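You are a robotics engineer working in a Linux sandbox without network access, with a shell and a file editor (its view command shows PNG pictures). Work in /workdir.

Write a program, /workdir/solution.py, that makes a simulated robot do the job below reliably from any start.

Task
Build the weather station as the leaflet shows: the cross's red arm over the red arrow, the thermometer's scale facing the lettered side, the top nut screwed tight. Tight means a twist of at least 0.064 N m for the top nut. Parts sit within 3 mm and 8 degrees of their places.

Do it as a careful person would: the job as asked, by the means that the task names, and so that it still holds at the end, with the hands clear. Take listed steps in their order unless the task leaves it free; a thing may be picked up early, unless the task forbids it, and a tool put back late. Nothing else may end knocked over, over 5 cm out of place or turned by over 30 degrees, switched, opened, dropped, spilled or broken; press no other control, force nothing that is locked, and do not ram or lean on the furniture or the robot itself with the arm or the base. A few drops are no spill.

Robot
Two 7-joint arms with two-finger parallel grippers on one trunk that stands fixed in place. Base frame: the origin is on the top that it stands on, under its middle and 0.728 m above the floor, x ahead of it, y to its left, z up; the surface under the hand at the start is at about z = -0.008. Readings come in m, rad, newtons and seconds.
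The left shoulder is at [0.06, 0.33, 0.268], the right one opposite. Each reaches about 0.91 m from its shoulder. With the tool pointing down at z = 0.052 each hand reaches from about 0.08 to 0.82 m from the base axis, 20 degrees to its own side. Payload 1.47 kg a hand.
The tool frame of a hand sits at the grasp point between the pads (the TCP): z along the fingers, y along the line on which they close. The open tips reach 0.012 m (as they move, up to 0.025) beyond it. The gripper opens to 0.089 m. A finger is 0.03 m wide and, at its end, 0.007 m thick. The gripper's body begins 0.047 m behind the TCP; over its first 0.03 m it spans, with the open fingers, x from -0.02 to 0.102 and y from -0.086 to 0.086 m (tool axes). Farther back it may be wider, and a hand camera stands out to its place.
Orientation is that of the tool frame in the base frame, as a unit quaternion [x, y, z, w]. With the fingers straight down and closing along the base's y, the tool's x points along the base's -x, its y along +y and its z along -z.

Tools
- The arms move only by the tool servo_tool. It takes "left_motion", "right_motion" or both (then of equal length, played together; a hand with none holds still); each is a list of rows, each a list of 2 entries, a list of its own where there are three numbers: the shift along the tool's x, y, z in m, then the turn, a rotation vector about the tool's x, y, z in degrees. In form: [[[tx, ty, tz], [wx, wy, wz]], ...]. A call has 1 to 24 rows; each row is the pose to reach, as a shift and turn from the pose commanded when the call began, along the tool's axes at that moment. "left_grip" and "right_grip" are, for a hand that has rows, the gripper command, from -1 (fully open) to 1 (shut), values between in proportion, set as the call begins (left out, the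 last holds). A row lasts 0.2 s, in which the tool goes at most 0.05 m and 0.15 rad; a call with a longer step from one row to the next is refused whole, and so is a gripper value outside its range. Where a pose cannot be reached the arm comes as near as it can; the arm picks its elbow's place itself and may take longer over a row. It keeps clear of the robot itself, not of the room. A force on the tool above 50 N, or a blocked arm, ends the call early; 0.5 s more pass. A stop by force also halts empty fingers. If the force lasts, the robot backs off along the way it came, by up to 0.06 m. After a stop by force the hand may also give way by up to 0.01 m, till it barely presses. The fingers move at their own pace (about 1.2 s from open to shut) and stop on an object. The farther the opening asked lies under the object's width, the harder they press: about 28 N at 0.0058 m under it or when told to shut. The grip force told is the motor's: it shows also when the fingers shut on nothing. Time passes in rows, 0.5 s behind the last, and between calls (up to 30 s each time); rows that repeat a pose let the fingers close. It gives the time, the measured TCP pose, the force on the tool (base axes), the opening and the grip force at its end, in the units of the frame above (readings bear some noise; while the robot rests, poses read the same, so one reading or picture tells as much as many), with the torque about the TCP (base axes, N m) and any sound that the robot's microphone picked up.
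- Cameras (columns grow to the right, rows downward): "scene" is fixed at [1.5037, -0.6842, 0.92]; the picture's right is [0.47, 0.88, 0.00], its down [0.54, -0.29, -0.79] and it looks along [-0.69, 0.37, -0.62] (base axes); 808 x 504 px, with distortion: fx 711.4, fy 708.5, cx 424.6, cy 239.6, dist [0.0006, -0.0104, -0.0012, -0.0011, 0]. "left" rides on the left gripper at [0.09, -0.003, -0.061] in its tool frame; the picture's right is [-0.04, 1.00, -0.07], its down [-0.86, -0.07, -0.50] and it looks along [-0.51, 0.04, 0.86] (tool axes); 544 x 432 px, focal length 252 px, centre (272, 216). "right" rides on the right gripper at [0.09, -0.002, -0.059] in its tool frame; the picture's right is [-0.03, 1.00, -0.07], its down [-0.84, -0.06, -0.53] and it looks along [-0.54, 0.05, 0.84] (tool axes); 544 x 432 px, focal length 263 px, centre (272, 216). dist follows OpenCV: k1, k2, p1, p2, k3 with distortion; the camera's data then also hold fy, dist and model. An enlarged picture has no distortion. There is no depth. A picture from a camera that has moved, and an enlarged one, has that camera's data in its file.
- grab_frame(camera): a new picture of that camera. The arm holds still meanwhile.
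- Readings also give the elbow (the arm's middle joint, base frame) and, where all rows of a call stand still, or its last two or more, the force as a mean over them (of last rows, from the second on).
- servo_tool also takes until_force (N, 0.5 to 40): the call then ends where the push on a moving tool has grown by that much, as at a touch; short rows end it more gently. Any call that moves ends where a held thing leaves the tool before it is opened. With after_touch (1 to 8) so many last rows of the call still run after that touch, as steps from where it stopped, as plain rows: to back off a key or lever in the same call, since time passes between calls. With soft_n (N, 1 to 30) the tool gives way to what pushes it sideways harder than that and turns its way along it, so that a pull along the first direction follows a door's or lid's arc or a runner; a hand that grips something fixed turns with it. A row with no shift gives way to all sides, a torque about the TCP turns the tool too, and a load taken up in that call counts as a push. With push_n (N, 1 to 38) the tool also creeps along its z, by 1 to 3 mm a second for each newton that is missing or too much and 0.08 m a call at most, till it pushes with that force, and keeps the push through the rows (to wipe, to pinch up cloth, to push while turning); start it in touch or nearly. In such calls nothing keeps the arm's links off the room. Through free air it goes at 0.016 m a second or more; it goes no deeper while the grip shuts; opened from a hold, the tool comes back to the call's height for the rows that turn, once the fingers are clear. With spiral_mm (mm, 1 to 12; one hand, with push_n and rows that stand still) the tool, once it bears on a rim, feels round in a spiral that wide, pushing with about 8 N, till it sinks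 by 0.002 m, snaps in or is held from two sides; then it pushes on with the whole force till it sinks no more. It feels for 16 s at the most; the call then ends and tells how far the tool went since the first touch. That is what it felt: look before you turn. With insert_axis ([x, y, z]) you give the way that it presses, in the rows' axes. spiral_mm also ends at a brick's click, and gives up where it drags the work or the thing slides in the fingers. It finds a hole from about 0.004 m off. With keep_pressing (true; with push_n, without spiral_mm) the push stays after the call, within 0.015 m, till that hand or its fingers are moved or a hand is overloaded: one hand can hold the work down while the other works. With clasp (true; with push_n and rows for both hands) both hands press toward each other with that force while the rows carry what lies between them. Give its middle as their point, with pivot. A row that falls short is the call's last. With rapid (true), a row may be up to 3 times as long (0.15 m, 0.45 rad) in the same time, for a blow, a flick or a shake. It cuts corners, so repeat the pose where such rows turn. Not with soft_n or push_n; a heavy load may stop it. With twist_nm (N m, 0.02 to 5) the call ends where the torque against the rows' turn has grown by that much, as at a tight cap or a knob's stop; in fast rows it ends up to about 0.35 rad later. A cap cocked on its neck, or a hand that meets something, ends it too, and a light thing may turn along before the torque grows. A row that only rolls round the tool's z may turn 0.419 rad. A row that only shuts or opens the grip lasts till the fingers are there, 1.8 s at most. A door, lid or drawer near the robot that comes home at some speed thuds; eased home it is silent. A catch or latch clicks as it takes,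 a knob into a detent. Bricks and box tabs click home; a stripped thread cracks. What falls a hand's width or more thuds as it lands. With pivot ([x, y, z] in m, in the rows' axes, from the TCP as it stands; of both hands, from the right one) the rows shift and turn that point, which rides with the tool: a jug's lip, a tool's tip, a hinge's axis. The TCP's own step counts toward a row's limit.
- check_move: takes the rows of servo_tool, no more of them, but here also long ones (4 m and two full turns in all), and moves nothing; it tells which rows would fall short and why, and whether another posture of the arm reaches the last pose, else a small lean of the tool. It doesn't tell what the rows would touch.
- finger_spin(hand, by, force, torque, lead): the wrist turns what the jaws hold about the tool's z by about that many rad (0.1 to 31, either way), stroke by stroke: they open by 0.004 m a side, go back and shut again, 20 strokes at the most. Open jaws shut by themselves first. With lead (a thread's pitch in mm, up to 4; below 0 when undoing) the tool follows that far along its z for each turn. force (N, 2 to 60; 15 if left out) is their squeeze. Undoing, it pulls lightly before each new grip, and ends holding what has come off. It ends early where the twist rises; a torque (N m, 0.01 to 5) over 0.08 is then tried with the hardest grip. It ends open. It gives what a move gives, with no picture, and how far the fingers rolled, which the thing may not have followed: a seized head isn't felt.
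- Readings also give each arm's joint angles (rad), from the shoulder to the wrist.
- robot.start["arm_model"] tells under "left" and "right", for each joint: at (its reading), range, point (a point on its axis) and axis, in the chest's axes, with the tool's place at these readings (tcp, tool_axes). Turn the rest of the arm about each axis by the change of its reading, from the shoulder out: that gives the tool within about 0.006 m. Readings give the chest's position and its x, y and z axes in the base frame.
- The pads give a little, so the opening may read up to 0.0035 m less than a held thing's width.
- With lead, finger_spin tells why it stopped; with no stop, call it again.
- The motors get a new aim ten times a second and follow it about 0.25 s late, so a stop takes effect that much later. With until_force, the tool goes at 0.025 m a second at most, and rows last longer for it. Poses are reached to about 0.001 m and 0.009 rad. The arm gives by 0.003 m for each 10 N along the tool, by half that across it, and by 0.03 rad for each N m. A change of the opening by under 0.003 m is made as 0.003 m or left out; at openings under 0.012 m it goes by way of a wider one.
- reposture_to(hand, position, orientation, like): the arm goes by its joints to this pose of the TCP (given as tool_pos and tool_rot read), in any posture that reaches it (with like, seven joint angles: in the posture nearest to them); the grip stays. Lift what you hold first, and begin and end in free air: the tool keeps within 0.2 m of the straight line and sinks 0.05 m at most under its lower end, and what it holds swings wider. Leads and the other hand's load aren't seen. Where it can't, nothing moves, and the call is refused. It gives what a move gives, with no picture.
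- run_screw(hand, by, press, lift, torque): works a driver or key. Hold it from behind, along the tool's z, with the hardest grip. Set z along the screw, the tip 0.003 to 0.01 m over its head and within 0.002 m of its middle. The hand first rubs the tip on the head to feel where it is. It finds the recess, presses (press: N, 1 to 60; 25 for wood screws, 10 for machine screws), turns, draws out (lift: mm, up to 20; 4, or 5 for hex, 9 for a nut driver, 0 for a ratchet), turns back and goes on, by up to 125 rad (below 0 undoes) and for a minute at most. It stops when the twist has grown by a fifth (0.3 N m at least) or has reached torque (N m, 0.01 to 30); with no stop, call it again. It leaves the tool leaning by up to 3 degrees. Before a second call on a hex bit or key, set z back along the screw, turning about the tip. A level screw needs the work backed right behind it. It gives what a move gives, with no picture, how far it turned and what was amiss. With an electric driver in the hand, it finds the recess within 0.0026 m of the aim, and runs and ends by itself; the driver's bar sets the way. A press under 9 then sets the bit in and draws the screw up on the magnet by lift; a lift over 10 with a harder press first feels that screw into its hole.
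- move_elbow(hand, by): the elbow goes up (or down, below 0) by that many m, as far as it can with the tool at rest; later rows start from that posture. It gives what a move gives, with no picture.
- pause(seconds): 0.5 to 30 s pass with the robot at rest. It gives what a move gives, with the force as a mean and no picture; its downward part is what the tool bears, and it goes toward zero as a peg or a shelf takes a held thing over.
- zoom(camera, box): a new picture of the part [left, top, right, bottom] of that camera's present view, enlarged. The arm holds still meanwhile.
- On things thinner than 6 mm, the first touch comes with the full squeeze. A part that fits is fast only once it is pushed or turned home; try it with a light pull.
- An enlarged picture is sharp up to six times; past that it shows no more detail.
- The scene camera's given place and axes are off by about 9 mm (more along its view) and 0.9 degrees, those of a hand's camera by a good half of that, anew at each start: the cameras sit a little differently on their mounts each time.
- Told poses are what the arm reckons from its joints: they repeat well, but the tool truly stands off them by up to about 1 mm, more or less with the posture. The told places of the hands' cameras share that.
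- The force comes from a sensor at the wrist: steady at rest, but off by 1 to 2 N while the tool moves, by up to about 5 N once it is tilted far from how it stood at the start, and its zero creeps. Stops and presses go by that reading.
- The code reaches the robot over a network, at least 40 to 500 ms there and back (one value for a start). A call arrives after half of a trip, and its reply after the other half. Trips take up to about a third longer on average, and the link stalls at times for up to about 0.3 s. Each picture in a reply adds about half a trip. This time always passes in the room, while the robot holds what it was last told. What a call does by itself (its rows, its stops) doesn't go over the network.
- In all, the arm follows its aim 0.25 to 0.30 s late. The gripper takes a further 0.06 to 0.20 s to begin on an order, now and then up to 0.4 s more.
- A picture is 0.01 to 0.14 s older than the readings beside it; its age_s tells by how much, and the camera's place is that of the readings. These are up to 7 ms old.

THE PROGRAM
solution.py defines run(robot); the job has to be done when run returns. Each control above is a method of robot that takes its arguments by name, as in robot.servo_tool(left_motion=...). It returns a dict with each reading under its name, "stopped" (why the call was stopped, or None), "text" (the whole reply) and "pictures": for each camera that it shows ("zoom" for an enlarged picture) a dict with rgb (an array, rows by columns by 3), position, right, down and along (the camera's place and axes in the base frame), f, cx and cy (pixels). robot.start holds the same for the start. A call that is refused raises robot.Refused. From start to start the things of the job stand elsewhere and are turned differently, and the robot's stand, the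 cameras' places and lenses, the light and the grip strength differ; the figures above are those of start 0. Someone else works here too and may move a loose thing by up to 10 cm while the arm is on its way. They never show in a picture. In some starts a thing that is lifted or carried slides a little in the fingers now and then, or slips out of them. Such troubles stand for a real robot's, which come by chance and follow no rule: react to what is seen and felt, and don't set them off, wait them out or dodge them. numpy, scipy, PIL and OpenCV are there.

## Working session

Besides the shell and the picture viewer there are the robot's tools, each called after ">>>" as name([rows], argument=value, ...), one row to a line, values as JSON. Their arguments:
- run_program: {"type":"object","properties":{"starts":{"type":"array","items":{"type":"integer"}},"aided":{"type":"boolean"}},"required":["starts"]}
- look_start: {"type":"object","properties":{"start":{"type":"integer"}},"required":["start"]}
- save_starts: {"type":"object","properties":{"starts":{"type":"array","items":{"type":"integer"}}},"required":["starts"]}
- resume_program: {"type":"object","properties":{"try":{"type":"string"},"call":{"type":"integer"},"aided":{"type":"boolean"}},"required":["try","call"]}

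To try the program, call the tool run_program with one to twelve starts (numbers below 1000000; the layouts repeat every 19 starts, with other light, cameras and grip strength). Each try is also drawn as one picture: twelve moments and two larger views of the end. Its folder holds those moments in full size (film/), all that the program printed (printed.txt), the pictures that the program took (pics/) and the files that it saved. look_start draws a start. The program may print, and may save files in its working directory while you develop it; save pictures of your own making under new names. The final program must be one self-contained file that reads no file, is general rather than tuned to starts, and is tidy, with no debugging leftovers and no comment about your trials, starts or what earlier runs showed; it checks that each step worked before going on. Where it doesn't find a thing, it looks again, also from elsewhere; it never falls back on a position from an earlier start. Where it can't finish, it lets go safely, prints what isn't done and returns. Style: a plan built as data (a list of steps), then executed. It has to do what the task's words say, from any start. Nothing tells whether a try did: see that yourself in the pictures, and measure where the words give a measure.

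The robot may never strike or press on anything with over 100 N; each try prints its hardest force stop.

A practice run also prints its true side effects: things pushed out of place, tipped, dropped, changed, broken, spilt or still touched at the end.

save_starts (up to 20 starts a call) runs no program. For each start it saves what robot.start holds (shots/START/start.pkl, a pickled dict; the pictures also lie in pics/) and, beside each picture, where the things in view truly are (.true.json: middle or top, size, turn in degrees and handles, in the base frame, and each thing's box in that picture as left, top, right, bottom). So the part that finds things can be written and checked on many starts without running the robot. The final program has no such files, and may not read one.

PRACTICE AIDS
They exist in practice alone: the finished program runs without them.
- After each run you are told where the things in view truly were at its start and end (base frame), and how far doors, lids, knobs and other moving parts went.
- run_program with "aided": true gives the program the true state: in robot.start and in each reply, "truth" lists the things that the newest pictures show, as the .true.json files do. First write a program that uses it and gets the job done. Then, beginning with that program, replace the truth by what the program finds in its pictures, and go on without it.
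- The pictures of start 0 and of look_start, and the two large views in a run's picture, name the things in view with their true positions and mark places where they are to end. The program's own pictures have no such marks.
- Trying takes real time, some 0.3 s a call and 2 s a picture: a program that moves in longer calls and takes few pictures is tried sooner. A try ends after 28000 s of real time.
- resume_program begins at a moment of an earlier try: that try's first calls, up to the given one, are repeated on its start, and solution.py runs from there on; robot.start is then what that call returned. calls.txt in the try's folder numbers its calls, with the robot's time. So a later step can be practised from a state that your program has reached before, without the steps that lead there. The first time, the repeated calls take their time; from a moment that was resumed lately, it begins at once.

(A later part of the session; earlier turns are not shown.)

>>> run_program(starts=[481,482,483,484,485,486,487,488,489,490,494,498])

```text
start 481: the program ran to its end; ended at 924 s after 368 calls; force stops 0; side effects: none; picture: runs/048_start481/film.png
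truly, at the start (base frame, m): mast middle [0.346, -0.197, 0.086], turned 173.0 degrees; direction cross middle [0.363, -0.377, 0.015], turned 141.0 degrees; spacer middle [0.602, -0.18, 0.015], turned -40.0 degrees; wind vane middle [0.495, -0.41, 0.02], turned 168.0 degrees; spacer middle [0.475, 0.175, 0.015], turned 22.0 degrees; wind cup rotor middle [0.621, 0.134, 0.021], turned -50.0 degrees; rain tube middle [0.446, 0.299, 0.044], turned -52.0 degrees; rain funnel middle [0.587, 0.416, 0.013], turned 172.0 degrees; thermometer middle [0.443, 0.186, 0.056], turned -104.0 degrees; top nut middle [0.686, 0.222, 0.015], turned -160.0 degrees; weather station base middle [0.482, -0.026, 0.021], turned 76.0 degrees; grey work board middle [0.502, -0.03, 0.012], turned 76.0 degrees; leaflet middle [0.181, 0.038, 0.13], turned 73.0 degrees
truly, at the end (base frame, m): mast middle [0.482, -0.025, 0.092], turned 163.0 degrees; direction cross middle [0.482, -0.025, 0.085], turned 74.0 degrees; spacer middle [0.482, -0.025, 0.101], turned -10.0 degrees; wind vane middle [0.482, -0.025, 0.121], turned -152.0 degrees; spacer middle [0.482, -0.025, 0.132], turned 1.0 degrees; wind cup rotor middle [0.485, -0.039, 0.154], turned -78.0 degrees; rain tube middle [0.457, -0.128, 0.054], turned -156.0 degrees; rain funnel middle [0.457, -0.128, 0.097], turned 142.0 degrees; thermometer middle [0.509, 0.077, 0.062], turned 76.0 degrees; top nut middle [0.482, -0.025, 0.166], turned 163.0 degrees; orange t-shirt middle [0.423, 0.6, 0.008], its own corners (two of the hem, then the upper outer ends) [[0.423, 0.713, 0.011], [0.496, 0.693, 0.005], [0.494, 0.613, 0.007], [0.368, 0.644, 0.008]], the middle of its top edge [0.446, 0.709, 0.007], 28% lying open
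The mast is in its place.
The cross is in its place.
The lower spacer is in its place.
The vane is in its place.
The upper spacer is in its place.
The rotor is in its place.
The nut is in its place.
The tube is in its place.
The funnel is in its place.
The thermometer is in its place.
The weather station is built.

start 482: the program ran to its end; ended at 1062 s after 383 calls; force stops 0; side effects: none; picture: runs/048_start482/film.png
truly, at the start (base frame, m): mast middle [0.388, -0.18, 0.087], turned 170.0 degrees; direction cross middle [0.449, -0.312, 0.016], turned 111.0 degrees; spacer middle [0.566, 0.011, 0.016], turned 162.0 degrees; wind vane middle [0.593, -0.371, 0.021], turned 178.0 degrees; spacer middle [0.367, 0.315, 0.007], turned 33.0 degrees; wind cup rotor middle [0.605, 0.378, 0.022], turned 117.0 degrees; rain tube middle [0.393, 0.125, 0.045], turned -154.0 degrees; rain funnel middle [0.452, 0.395, 0.023], turned 176.0 degrees; thermometer middle [0.429, 0.213, 0.057], turned -96.0 degrees; top nut middle [0.314, 0.304, 0.007], turned -32.0 degrees; leaflet middle [0.216, -0.012, 0.131], turned 85.0 degrees; weather station base middle [0.499, 0.009, 0.022], turned 84.0 degrees; grey work board middle [0.518, 0.007, 0.013], turned 84.0 degrees
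truly, at the end (base frame, m): mast middle [0.499, 0.009, 0.093], turned 170.0 degrees; direction cross middle [0.498, 0.009, 0.086], turned 81.0 degrees; spacer middle [0.499, 0.009, 0.134], turned 47.0 degrees; wind vane middle [0.498, 0.009, 0.123], turned -159.0 degrees; spacer middle [0.499, 0.009, 0.102], turned -5.0 degrees; wind cup rotor middle [0.501, 0.023, 0.155], turned 80.0 degrees; rain tube middle [0.488, -0.095, 0.055], turned -167.0 degrees; rain funnel middle [0.487, -0.095, 0.098], turned 126.0 degrees; thermometer middle [0.51, 0.114, 0.063], turned 84.0 degrees; top nut middle [0.499, 0.009, 0.167], turned -56.0 degrees; orange t-shirt middle [0.348, 0.62, 0.01], its own corners (two of the hem, then the upper outer ends) [[0.332, 0.732, 0.012], [0.407, 0.723, 0.006], [0.417, 0.642, 0.008], [0.288, 0.655, 0.01]], the middle of its top edge [0.355, 0.731, 0.008], 28% lying open
The mast is in its place.
The cross is in its place.
Trouble: the lower spacer has to be taken another way
The lower spacer is in its place.
Trouble: the right arm did not get through: stopped in row 6 (right hand): the held thing left the tool; the commanded pose is now the measured one
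The vane is in its place.
Trouble: the upper spacer has to be taken another way
Trouble: the left arm did not get through: None
Trouble: the left arm did not get through: None
The upper spacer is in its place.
The rotor is in its place.
The nut is in its place.
The tube is in its place.
The funnel is in its place.
The thermometer is in its place.
The weather station is built.

start 483: the program ran to its end; ended at 960 s after 360 calls; force stops 0; side effects: none; picture: runs/048_start483/film.png
truly, at the start (base frame, m): mast middle [0.417, -0.195, 0.087], turned 77.0 degrees; direction cross middle [0.421, -0.365, 0.016], turned -61.0 degrees; spacer middle [0.653, -0.07, 0.016], turned -72.0 degrees; wind vane middle [0.624, -0.401, 0.021], turned -48.0 degrees; spacer middle [0.415, 0.092, 0.016], turned -132.0 degrees; wind cup rotor middle [0.577, 0.409, 0.017], turned -82.0 degrees; rain tube middle [0.637, 0.074, 0.046], turned -58.0 degrees; rain funnel middle [0.355, 0.312, 0.015], turned -78.0 degrees; thermometer middle [0.454, 0.199, 0.057], turned -95.0 degrees; top nut middle [0.492, 0.269, 0.016], turned -47.0 degrees; leaflet middle [0.259, 0.019, 0.132], turned 84.0 degrees; weather station base middle [0.525, -0.004, 0.022], turned 85.0 degrees; grey work board middle [0.545, -0.006, 0.014], turned 85.0 degrees
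truly, at the end (base frame, m): mast middle [0.525, -0.004, 0.093], turned 171.0 degrees; direction cross middle [0.526, -0.004, 0.086], turned 81.0 degrees; spacer middle [0.525, -0.004, 0.102], turned -59.0 degrees; wind vane middle [0.526, -0.004, 0.123], turned -8.0 degrees; spacer middle [0.526, -0.003, 0.134], turned -123.0 degrees; wind cup rotor middle [0.516, -0.014, 0.156], turned -130.0 degrees; rain tube middle [0.515, -0.109, 0.056], turned -83.0 degrees; rain funnel middle [0.515, -0.11, 0.099], turned -53.0 degrees; thermometer middle [0.535, 0.1, 0.063], turned 85.0 degrees; top nut middle [0.525, -0.004, 0.167], turned -84.0 degrees; orange t-shirt middle [0.369, 0.605, 0.01], its own corners (two of the hem, then the upper outer ends) [[0.351, 0.717, 0.013], [0.426, 0.708, 0.007], [0.437, 0.628, 0.008], [0.308, 0.64, 0.01]], the middle of its top edge [0.374, 0.716, 0.008], 28% lying open
The mast is in its place.
The cross is in its place.
Trouble: the lower spacer was not where it had been
The lower spacer is in its place.
The vane is in its place.
The upper spacer is in its place.
The rotor is in its place.
The nut is in its place.
The tube is in its place.
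The funnel is in its place.
The thermometer is in its place.
The weather station is built.

start 484: the program ran to its end; ended at 1057 s after 390 calls; force stops 0; side effects: none; picture: runs/048_start484/film.png
truly, at the start (base frame, m): mast middle [0.416, -0.548, 0.079], turned 7.0 degrees; direction cross middle [0.448, -0.675, 0.007], turned -149.0 degrees; spacer middle [0.618, -0.438, 0.007], turned -24.0 degrees; wind vane middle [0.651, -0.74, 0.012], turned -143.0 degrees; spacer middle [0.551, 0.095, -0.002], turned -109.0 degrees; wind cup rotor middle [0.667, 0.01, 0.013], turned -10.0 degrees; rain tube middle [0.6, -0.201, 0.037], turned -56.0 degrees; rain funnel middle [0.571, -0.065, 0.015], turned -12.0 degrees; thermometer middle [0.42, -0.153, 0.048], turned -91.0 degrees; top nut middle [0.303, -0.079, -0.002], turned 12.0 degrees; leaflet middle [0.25, -0.326, 0.123], turned 89.0 degrees; weather station base middle [0.508, -0.349, 0.013], turned 89.0 degrees; grey work board middle [0.528, -0.349, 0.005], turned 89.0 degrees; orange t-shirt middle [0.301, 0.245, 0.001], its own corners (two of the hem, then the upper outer ends) [[0.274, 0.355, 0.004], [0.349, 0.353, -0.002], [0.367, 0.274, 0.0], [0.238, 0.274, 0.001]], the middle of its top edge [0.297, 0.356, 0.0], 28% lying open
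truly, at the end (base frame, m): mast middle [0.507, -0.348, 0.085], turned -5.0 degrees; direction cross middle [0.508, -0.349, 0.077], turned 86.0 degrees; spacer middle [0.508, -0.348, 0.093], turned -11.0 degrees; wind vane middle [0.508, -0.349, 0.114], turned -80.0 degrees; spacer middle [0.508, -0.349, 0.125], turned -167.0 degrees; wind cup rotor middle [0.517, -0.36, 0.147], turned -50.0 degrees; rain tube middle [0.506, -0.454, 0.047], turned -114.0 degrees; rain funnel middle [0.506, -0.454, 0.09], turned -72.0 degrees; thermometer middle [0.51, -0.244, 0.054], turned 89.0 degrees; top nut middle [0.507, -0.348, 0.159], turned -48.0 degrees; leaflet middle [0.25, -0.326, 0.123], turned 89.0 degrees
The mast is in its place.
Trouble: the right arm did not get through: stopped in row 10 (right hand): the held thing left the tool; the commanded pose is now the measured one
Trouble: there is no clear way for the right arm
Trouble: the cross has left the fingers
The cross is in its place.
The lower spacer is in its place.
The vane is in its place.
The upper spacer is in its place.
The rotor is in its place.
Trouble: the nut was not where it had been
The nut is in its place.
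The tube is in its place.
The funnel is in its place.
The thermometer is in its place.
The weather station is built.

start 485: the program ran to its end; ended at 943 s after 354 calls; force stops 0; side effects: none; picture: runs/048_start485/film.png
truly, at the start (base frame, m): mast middle [0.52, -0.53, 0.079], turned 105.0 degrees; direction cross middle [0.6, -0.686, 0.008], turned 12.0 degrees; spacer middle [0.721, -0.247, 0.008], turned 0.0 degrees; wind vane middle [0.766, -0.589, 0.013], turned 123.0 degrees; spacer middle [0.689, -0.056, 0.008], turned 52.0 degrees; wind cup rotor middle [0.591, 0.102, 0.014], turned 104.0 degrees; rain tube middle [0.41, 0.002, 0.037], turned -71.0 degrees; rain funnel middle [0.449, 0.122, 0.006], turned 47.0 degrees; thermometer middle [0.452, -0.14, 0.049], turned -80.0 degrees; top nut middle [0.418, -0.166, 0.008], turned 128.0 degrees; leaflet middle [0.291, -0.387, 0.124], turned 108.0 degrees; orange t-shirt middle [0.263, 0.229, 0.002], its own corners (two of the hem, then the upper outer ends) [[0.217, 0.332, 0.004], [0.291, 0.344, -0.001], [0.323, 0.27, 0.0], [0.195, 0.247, 0.002]], the middle of its top edge [0.239, 0.338, 0.0], 28% lying open; toy till total key middle [0.04, -0.804, -0.097], slid to -0.0 (shut 0.0, open 0.003)
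truly, at the end (base frame, m): mast middle [0.574, -0.317, 0.085], turned 97.0 degrees; direction cross middle [0.574, -0.317, 0.078], turned 97.0 degrees; spacer middle [0.574, -0.317, 0.094], turned -10.0 degrees; wind vane middle [0.574, -0.317, 0.115], turned 95.0 degrees; spacer middle [0.574, -0.317, 0.126], turned 25.0 degrees; wind cup rotor middle [0.581, -0.305, 0.148], turned 66.0 degrees; rain tube middle [0.593, -0.421, 0.047], turned 77.0 degrees; rain funnel middle [0.593, -0.421, 0.09], turned -19.0 degrees; thermometer middle [0.557, -0.214, 0.055], turned 100.0 degrees; top nut middle [0.574, -0.317, 0.159], turned -84.0 degrees; leaflet middle [0.291, -0.387, 0.124], turned 108.0 degrees
truly, parts that move: toy till total key slides from 0 (shut) to 3 (open) mm: -0 at the start, -0 to -0 on the way, -0 at the end
The mast is in its place.
The cross is in its place.
The lower spacer is in its place.
The vane is in its place.
The upper spacer is in its place.
The rotor is in its place.
The nut is in its place.
The tube is in its place.
The funnel is in its place.
The thermometer is in its place.
The weather station is built.

start 486: the program ran to its end; ended at 970 s after 373 calls; force stops 0; side effects: none; picture: runs/048_start486/film.png
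truly, at the start (base frame, m): mast middle [0.289, -0.059, 0.079], turned -125.0 degrees; direction cross middle [0.221, -0.188, 0.008], turned 102.0 degrees; spacer middle [0.467, -0.22, 0.008], turned -46.0 degrees; wind vane middle [0.377, -0.286, 0.013], turned -106.0 degrees; spacer middle [0.538, 0.356, -0.001], turned -62.0 degrees; wind cup rotor middle [0.646, 0.017, 0.013], turned 145.0 degrees; rain tube middle [0.776, 0.237, 0.037], turned -73.0 degrees; rain funnel middle [0.652, 0.487, 0.006], turned -57.0 degrees; thermometer middle [0.554, 0.234, 0.049], turned -132.0 degrees; top nut middle [0.5, 0.212, 0.008], turned 18.0 degrees; leaflet middle [0.248, 0.239, 0.123], turned 65.0 degrees; weather station base middle [0.49, 0.029, 0.014], turned 48.0 degrees
truly, at the end (base frame, m): mast middle [0.489, 0.029, 0.085], turned -43.0 degrees; direction cross middle [0.489, 0.029, 0.078], turned 46.0 degrees; spacer middle [0.489, 0.029, 0.093], turned -31.0 degrees; wind vane middle [0.49, 0.028, 0.114], turned -74.0 degrees; spacer middle [0.49, 0.028, 0.125], turned -106.0 degrees; wind cup rotor middle [0.48, 0.038, 0.147], turned 134.0 degrees; rain tube middle [0.419, -0.049, 0.047], turned -91.0 degrees; rain funnel middle [0.42, -0.049, 0.09], turned -113.0 degrees; thermometer middle [0.56, 0.107, 0.055], turned 47.0 degrees; top nut middle [0.489, 0.029, 0.159], turned 1.0 degrees; toy crane jib middle [0.017, 0.535, 0.135], turned to 0.0 degrees (shut 0.0, open 90.0); leaflet middle [0.248, 0.239, 0.123], turned 65.0 degrees; toy crane crank middle [-0.018, 0.555, 0.169], turned to -0.0 degrees (shut 0.0, open 720.0)
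truly, parts that move: toy crane jib turns from 0 (shut) to 90 (open) degrees: 0 at the start, 0 to 0 on the way, 0 at the end; toy crane crank turns from 0 (shut) to 720 (open) degrees: -0 at the start, -0 to -0 on the way, -0 at the end
The mast is in its place.
The cross is in its place.
Trouble: the right camera does not show the base clearly
The lower spacer is in its place.
The vane is in its place.
The upper spacer is in its place.
The rotor is in its place.
The nut is in its place.
The tube is in its place.
The funnel is in its place.
The thermometer is in its place.
The weather station is built.

start 487: the program ran to its end; ended at 1166 s after 416 calls; force stops 0; side effects: none; picture: runs/048_start487/film.png
truly, at the start (base frame, m): mast middle [0.451, -0.605, 0.079], turned -88.0 degrees; direction cross middle [0.42, -0.7, 0.008], turned 102.0 degrees; spacer middle [0.619, -0.476, 0.008], turned 13.0 degrees; wind vane middle [0.705, -0.723, 0.013], turned 73.0 degrees; spacer middle [0.408, -0.142, 0.008], turned 109.0 degrees; wind cup rotor middle [0.602, -0.057, 0.014], turned -168.0 degrees; rain tube middle [0.471, 0.047, 0.028], turned -3.0 degrees; rain funnel middle [0.678, -0.182, 0.015], turned -126.0 degrees; thermometer middle [0.436, -0.21, 0.049], turned -88.0 degrees; top nut middle [0.498, -0.118, 0.008], turned -83.0 degrees; leaflet middle [0.24, -0.31, 0.123], turned 85.0 degrees; orange t-shirt middle [0.298, 0.181, 0.002], its own corners (two of the hem, then the upper outer ends) [[0.267, 0.29, 0.004], [0.342, 0.291, -0.002], [0.364, 0.213, 0.0], [0.234, 0.208, 0.002]], the middle of its top edge [0.29, 0.292, 0.0], 28% lying open; weather station base middle [0.533, -0.402, 0.014], turned 92.0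 degrees; grey work board middle [0.553, -0.401, 0.005], turned 92.0 degrees
truly, at the end (base frame, m): mast middle [0.533, -0.401, 0.085], turned -92.0 degrees; direction cross middle [0.534, -0.402, 0.078], turned 89.0 degrees; spacer middle [0.534, -0.401, 0.126], turned 22.0 degrees; wind vane middle [0.534, -0.401, 0.115], turned 13.0 degrees; spacer middle [0.533, -0.402, 0.094], turned 77.0 degrees; wind cup rotor middle [0.522, -0.393, 0.148], turned 146.0 degrees; rain tube middle [0.537, -0.506, 0.047], turned -122.0 degrees; rain funnel middle [0.537, -0.507, 0.09], turned -166.0 degrees; thermometer middle [0.531, -0.296, 0.055], turned 92.0 degrees; top nut middle [0.533, -0.401, 0.159], turned -123.0 degrees; leaflet middle [0.24, -0.31, 0.123], turned 85.0 degrees
The mast is in its place.
The cross is in its place.
The lower spacer is in its place.
The vane is in its place.
The upper spacer is in its place.
The rotor is in its place.
The nut is in its place.
The tube is in its place.
Trouble: the funnel was not where it had been
The funnel is in its place.
The thermometer is in its place.
The weather station is built.

start 488: the program ran to its end; ended at 856 s after 342 calls; force stops 0; side effects: none; picture: runs/048_start488/film.png
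truly, at the start (base frame, m): mast middle [0.432, -0.216, 0.086], turned -87.0 degrees; direction cross middle [0.545, -0.352, 0.015], turned -87.0 degrees; spacer middle [0.661, -0.169, 0.015], turned 125.0 degrees; wind vane middle [0.693, -0.255, 0.02], turned -10.0 degrees; spacer middle [0.375, 0.348, 0.015], turned 120.0 degrees; wind cup rotor middle [0.532, 0.413, 0.016], turned -63.0 degrees; rain tube middle [0.384, 0.288, 0.045], turned -173.0 degrees; rain funnel middle [0.638, 0.212, 0.023], turned 104.0 degrees; thermometer middle [0.411, 0.179, 0.056], turned -87.0 degrees; top nut middle [0.538, 0.223, 0.015], turned -28.0 degrees; leaflet middle [0.202, -0.001, 0.131], turned 104.0 degrees; weather station base middle [0.511, -0.011, 0.021], turned 93.0 degrees; grey work board middle [0.531, -0.01, 0.013], turned 93.0 degrees
truly, at the end (base frame, m): mast middle [0.511, -0.011, 0.092], turned -87.0 degrees; direction cross middle [0.512, -0.011, 0.085], turned 94.0 degrees; spacer middle [0.512, -0.011, 0.133], turned 142.0 degrees; wind vane middle [0.512, -0.011, 0.122], turned 19.0 degrees; spacer middle [0.511, -0.011, 0.101], turned 79.0 degrees; wind cup rotor middle [0.505, -0.024, 0.155], turned -116.0 degrees; rain tube middle [0.518, -0.117, 0.055], turned -123.0 degrees; rain funnel middle [0.518, -0.117, 0.098], turned 77.0 degrees; thermometer middle [0.506, 0.094, 0.062], turned 93.0 degrees; top nut middle [0.511, -0.011, 0.166], turned -57.0 degrees; orange t-shirt middle [0.268, 0.568, 0.009], its own corners (two of the hem, then the upper outer ends) [[0.234, 0.676, 0.012], [0.309, 0.679, 0.006], [0.332, 0.601, 0.007], [0.203, 0.594, 0.009]], the middle of its top edge [0.257, 0.679, 0.007], 28% lying open
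The mast is in its place.
The cross is in its place.
The lower spacer is in its place.
The vane is in its place.
The upper spacer is in its place.
The rotor is in its place.
The nut is in its place.
The tube is in its place.
The funnel is in its place.
The thermometer is in its place.
The weather station is built.

start 489: the program ran to its end; ended at 845 s after 323 calls; force stops 0; side effects: none; picture: runs/048_start489/film.png
truly, at the start (base frame, m): mast middle [0.482, -0.519, 0.08], turned -167.0 degrees; direction cross middle [0.512, -0.652, 0.009], turned 90.0 degrees; spacer middle [0.64, -0.408, 0.009], turned -32.0 degrees; wind vane middle [0.753, -0.598, 0.014], turned -118.0 degrees; spacer middle [0.562, 0.013, 0.009], turned 37.0 degrees; wind cup rotor middle [0.402, 0.004, 0.015], turned 89.0 degrees; rain tube middle [0.665, -0.173, 0.039], turned 111.0 degrees; rain funnel middle [0.582, 0.089, 0.017], turned 54.0 degrees; thermometer middle [0.445, -0.126, 0.05], turned -85.0 degrees; top nut middle [0.518, -0.113, 0.009], turned -39.0 degrees; leaflet middle [0.278, -0.393, 0.125], turned 98.0 degrees; weather station base middle [0.553, -0.312, 0.015], turned 95.0 degrees; grey work board middle [0.573, -0.31, 0.007], turned 95.0 degrees
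truly, at the end (base frame, m): mast middle [0.553, -0.311, 0.086], turned -177.0 degrees; direction cross middle [0.553, -0.311, 0.079], turned 93.0 degrees; spacer middle [0.553, -0.311, 0.127], turned -29.0 degrees; wind vane middle [0.552, -0.312, 0.116], turned -134.0 degrees; spacer middle [0.553, -0.312, 0.095], turned 8.0 degrees; wind cup rotor middle [0.563, -0.301, 0.149], turned 47.0 degrees; rain tube middle [0.562, -0.416, 0.049], turned 40.0 degrees; rain funnel middle [0.562, -0.416, 0.092], turned 14.0 degrees; thermometer middle [0.543, -0.207, 0.056], turned 95.0 degrees; top nut middle [0.553, -0.311, 0.16], turned -58.0 degrees; leaflet middle [0.278, -0.393, 0.125], turned 98.0 degrees
The mast is in its place.
The cross is in its place.
The lower spacer is in its place.
The vane is in its place.
The upper spacer is in its place.
The rotor is in its place.
The nut is in its place.
The tube is in its place.
The funnel is in its place.
The thermometer is in its place.
The weather station is built.

start 490: the program ran to its end; ended at 1071 s after 408 calls; force stops 0; side effects: none; picture: runs/048_start490/film.png
truly, at the start (base frame, m): mast middle [0.344, -0.166, 0.084], turned 75.0 degrees; direction cross middle [0.321, -0.348, 0.013], turned -88.0 degrees; spacer middle [0.624, -0.101, 0.013], turned 69.0 degrees; wind vane middle [0.538, -0.33, 0.018], turned 16.0 degrees; spacer middle [0.527, 0.282, 0.013], turned 61.0 degrees; wind cup rotor middle [0.633, 0.281, 0.019], turned -24.0 degrees; rain tube middle [0.389, 0.459, 0.033], turned 142.0 degrees; rain funnel middle [0.645, 0.119, 0.02], turned -93.0 degrees; thermometer middle [0.442, 0.216, 0.054], turned -104.0 degrees; top nut middle [0.546,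 0.374, 0.013], turned 83.0 degrees; leaflet middle [0.221, 0.136, 0.129], turned 73.0 degrees; weather station base middle [0.481, 0.005, 0.019], turned 76.0 degrees; grey work board middle [0.5, 0.0, 0.01], turned 76.0 degrees
truly, at the end (base frame, m): mast middle [0.481, 0.005, 0.09], turned 164.0 degrees; direction cross middle [0.481, 0.005, 0.083], turned 74.0 degrees; spacer middle [0.481, 0.005, 0.099], turned 82.0 degrees; wind vane middle [0.482, 0.006, 0.12], turned 58.0 degrees; spacer middle [0.481, 0.006, 0.131], turned 5.0 degrees; wind cup rotor middle [0.487, -0.007, 0.153], turned -62.0 degrees; rain tube middle [0.456, -0.096, 0.052], turned 128.0 degrees; rain funnel middle [0.456, -0.097, 0.095], turned -166.0 degrees; thermometer middle [0.507, 0.107, 0.06], turned 76.0 degrees; top nut middle [0.481, 0.005, 0.164], turned -16.0 degrees
The mast is in its place.
The cross is in its place.
The lower spacer is in its place.
Trouble: the vane was not where it had been
The vane is in its place.
The upper spacer is in its place.
The rotor is in its place.
Trouble: the nut has moved in the fingers
Trouble: the nut has to be taken anew
The nut is in its place.
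The tube is in its place.
The funnel is in its place.
The thermometer is in its place.
The weather station is built.

start 494: the program ran to its end; ended at 1271 s after 503 calls; force stops 0; side effects: none; picture: runs/048_start494/film.png
truly, at the start (base frame, m): mast middle [0.3, -0.055, 0.08], turned -178.0 degrees; direction cross middle [0.16, -0.079, 0.009], turned -135.0 degrees; spacer middle [0.447, -0.205, 0.009], turned 130.0 degrees; wind vane middle [0.27, -0.307, 0.014], turned 173.0 degrees; spacer middle [0.697, -0.17, 0.009], turned -159.0 degrees; wind cup rotor middle [0.897, -0.17, 0.015], turned -44.0 degrees; rain tube middle [0.599, 0.026, 0.038], turned 50.0 degrees; rain funnel middle [0.769, -0.042, 0.016], turned 95.0 degrees; thermometer middle [0.689, 0.009, 0.05], turned -169.0 degrees; top nut middle [0.751, 0.063, 0.009], turned -95.0 degrees; leaflet middle [0.48, 0.171, 0.125], turned 9.0 degrees; weather station base middle [0.512, -0.111, 0.015], turned 9.0 degrees; grey work board middle [0.515, -0.131, 0.006], turned 9.0 degrees
truly, at the end (base frame, m): mast middle [0.512, -0.111, 0.086], turned -173.0 degrees; direction cross middle [0.512, -0.111, 0.079], turned 8.0 degrees; spacer middle [0.511, -0.111, 0.095], turned 136.0 degrees; wind vane middle [0.511, -0.111, 0.116], turned -159.0 degrees; spacer middle [0.512, -0.111, 0.127], turned -153.0 degrees; wind cup rotor middle [0.514, -0.098, 0.149], turned 81.0 degrees; rain tube middle [0.409, -0.129, 0.048], turned -102.0 degrees; rain funnel middle [0.409, -0.129, 0.091], turned 29.0 degrees; thermometer middle [0.616, -0.095, 0.056], turned 9.0 degrees; top nut middle [0.512, -0.111, 0.16], turned -69.0 degrees; toy crane crank middle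 [0.443, 0.617, 0.17], turned to -0.0 degrees (shut 0.0, open 720.0); toy crane jib middle [0.457, 0.579, 0.137], turned to 0.0 degrees (shut 0.0, open 90.0)
truly, parts that move: toy crane crank turns from 0 (shut) to 720 (open) degrees: -0 at the start, -0 to -0 on the way, -0 at the end; toy crane jib turns from 0 (shut) to 90 (open) degrees: 0 at the start, 0 to 0 on the way, 0 at the end
The mast is in its place.
Trouble: the jaws did not close on the cross
The cross is in its place.
The lower spacer is in its place.
The vane is in its place.
The upper spacer is in its place.
The rotor is in its place.
The nut is in its place.
The tube is in its place.
The funnel is in its place.
Trouble: there is no clear way for the left arm
Trouble: there is no clear way for the left arm
Trouble: there is no clear way for the left arm
Trouble: the thermometer has to be taken anew
The thermometer is in its place.
The weather station is built.

start 498: the program ran to its end; ended at 1274 s after 477 calls; force stops 0; side effects: none; picture: runs/048_start498/film.png
truly, at the start (base frame, m): mast middle [0.536, -0.214, 0.082], turned -38.0 degrees; direction cross middle [0.631, -0.317, 0.011], turned 100.0 degrees; spacer middle [0.541, 0.098, 0.011], turned 59.0 degrees; wind vane middle [0.765, -0.207, 0.016], turned -125.0 degrees; spacer middle [0.267, -0.05, 0.011], turned 165.0 degrees; wind cup rotor middle [0.281, 0.193, 0.017], turned 147.0 degrees; rain tube middle [0.074, 0.238, 0.032], turned -46.0 degrees; rain funnel middle [0.391, 0.147, 0.019], turned -80.0 degrees; thermometer middle [0.226, 0.03, 0.052], turned -38.0 degrees; top nut middle [0.16, 0.174, 0.011], turned 106.0 degrees; leaflet middle [0.246, -0.281, 0.127], turned 134.0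 degrees; weather station base middle [0.435, -0.02, 0.017], turned 142.0 degrees; grey work board middle [0.447, -0.004, 0.009], turned 142.0 degrees
truly, at the end (base frame, m): mast middle [0.434, -0.02, 0.088], turned -43.0 degrees; direction cross middle [0.434, -0.02, 0.081], turned 137.0 degrees; spacer middle [0.435, -0.02, 0.097], turned 30.0 degrees; wind vane middle [0.434, -0.021, 0.118], turned -102.0 degrees; spacer middle [0.435, -0.02, 0.129], turned 152.0 degrees; wind cup rotor middle [0.427, -0.008, 0.151], turned 122.0 degrees; rain tube middle [0.517, -0.087, 0.051], turned -84.0 degrees; rain funnel middle [0.517, -0.087, 0.094], turned -89.0 degrees; thermometer middle [0.352, 0.046, 0.058], turned 141.0 degrees; top nut middle [0.434, -0.02, 0.162], turned 77.0 degrees; leaflet middle [0.246, -0.281, 0.127], turned 134.0 degrees
The mast is in its place.
The cross is in its place.
The lower spacer is in its place.
Trouble: the right arm did not get through: stopped in row 6 (right hand): the held thing left the tool; the commanded pose is now the measured one
The vane is in its place.
The upper spacer is in its place.
The rotor is in its place.
The nut is in its place.
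Trouble: the right arm did not get through: stopped in row 10 (right hand): the held thing left the tool; the commanded pose is now the measured one
The tube is in its place.
The funnel is in its place.
The thermometer is in its place.
The weather station is built.
```

```bash
cd /workdir && ls -la solution.py ws.py dev/solution_048.py && cmp solution.py dev/solution_048.py && echo same && python -c "import ast;ast.parse(open('solution.py').read());print('parses')" && wc -l solution.py && grep -nE "open\(|pickle|truth|imwrite|\.save\(|np\.load" solution.py; ls -d runs/* tries/* 2>/dev/null | tail -5; ls
```

```text
-rw-r--r-- 1 agent agent 118017 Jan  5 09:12 dev/solution_048.py
-rw-r--r-- 1 agent agent 118017 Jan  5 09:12 solution.py
-rw-r--r-- 1 agent agent 118017 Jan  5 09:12 ws.py
same
parses
2279 solution.py
runs/048_start488
runs/048_start489
runs/048_start490
runs/048_start494
runs/048_start498
__pycache__
dev
firsts
pics
runs
shots
solution.py
src
src_bak_0104
src_bak_0105
src_bak_0106
src_bak_0107
src_bak_0108
src_bak_0109
src_bak_043
src_bak_044
src_bak_048
start0
ws.py
```

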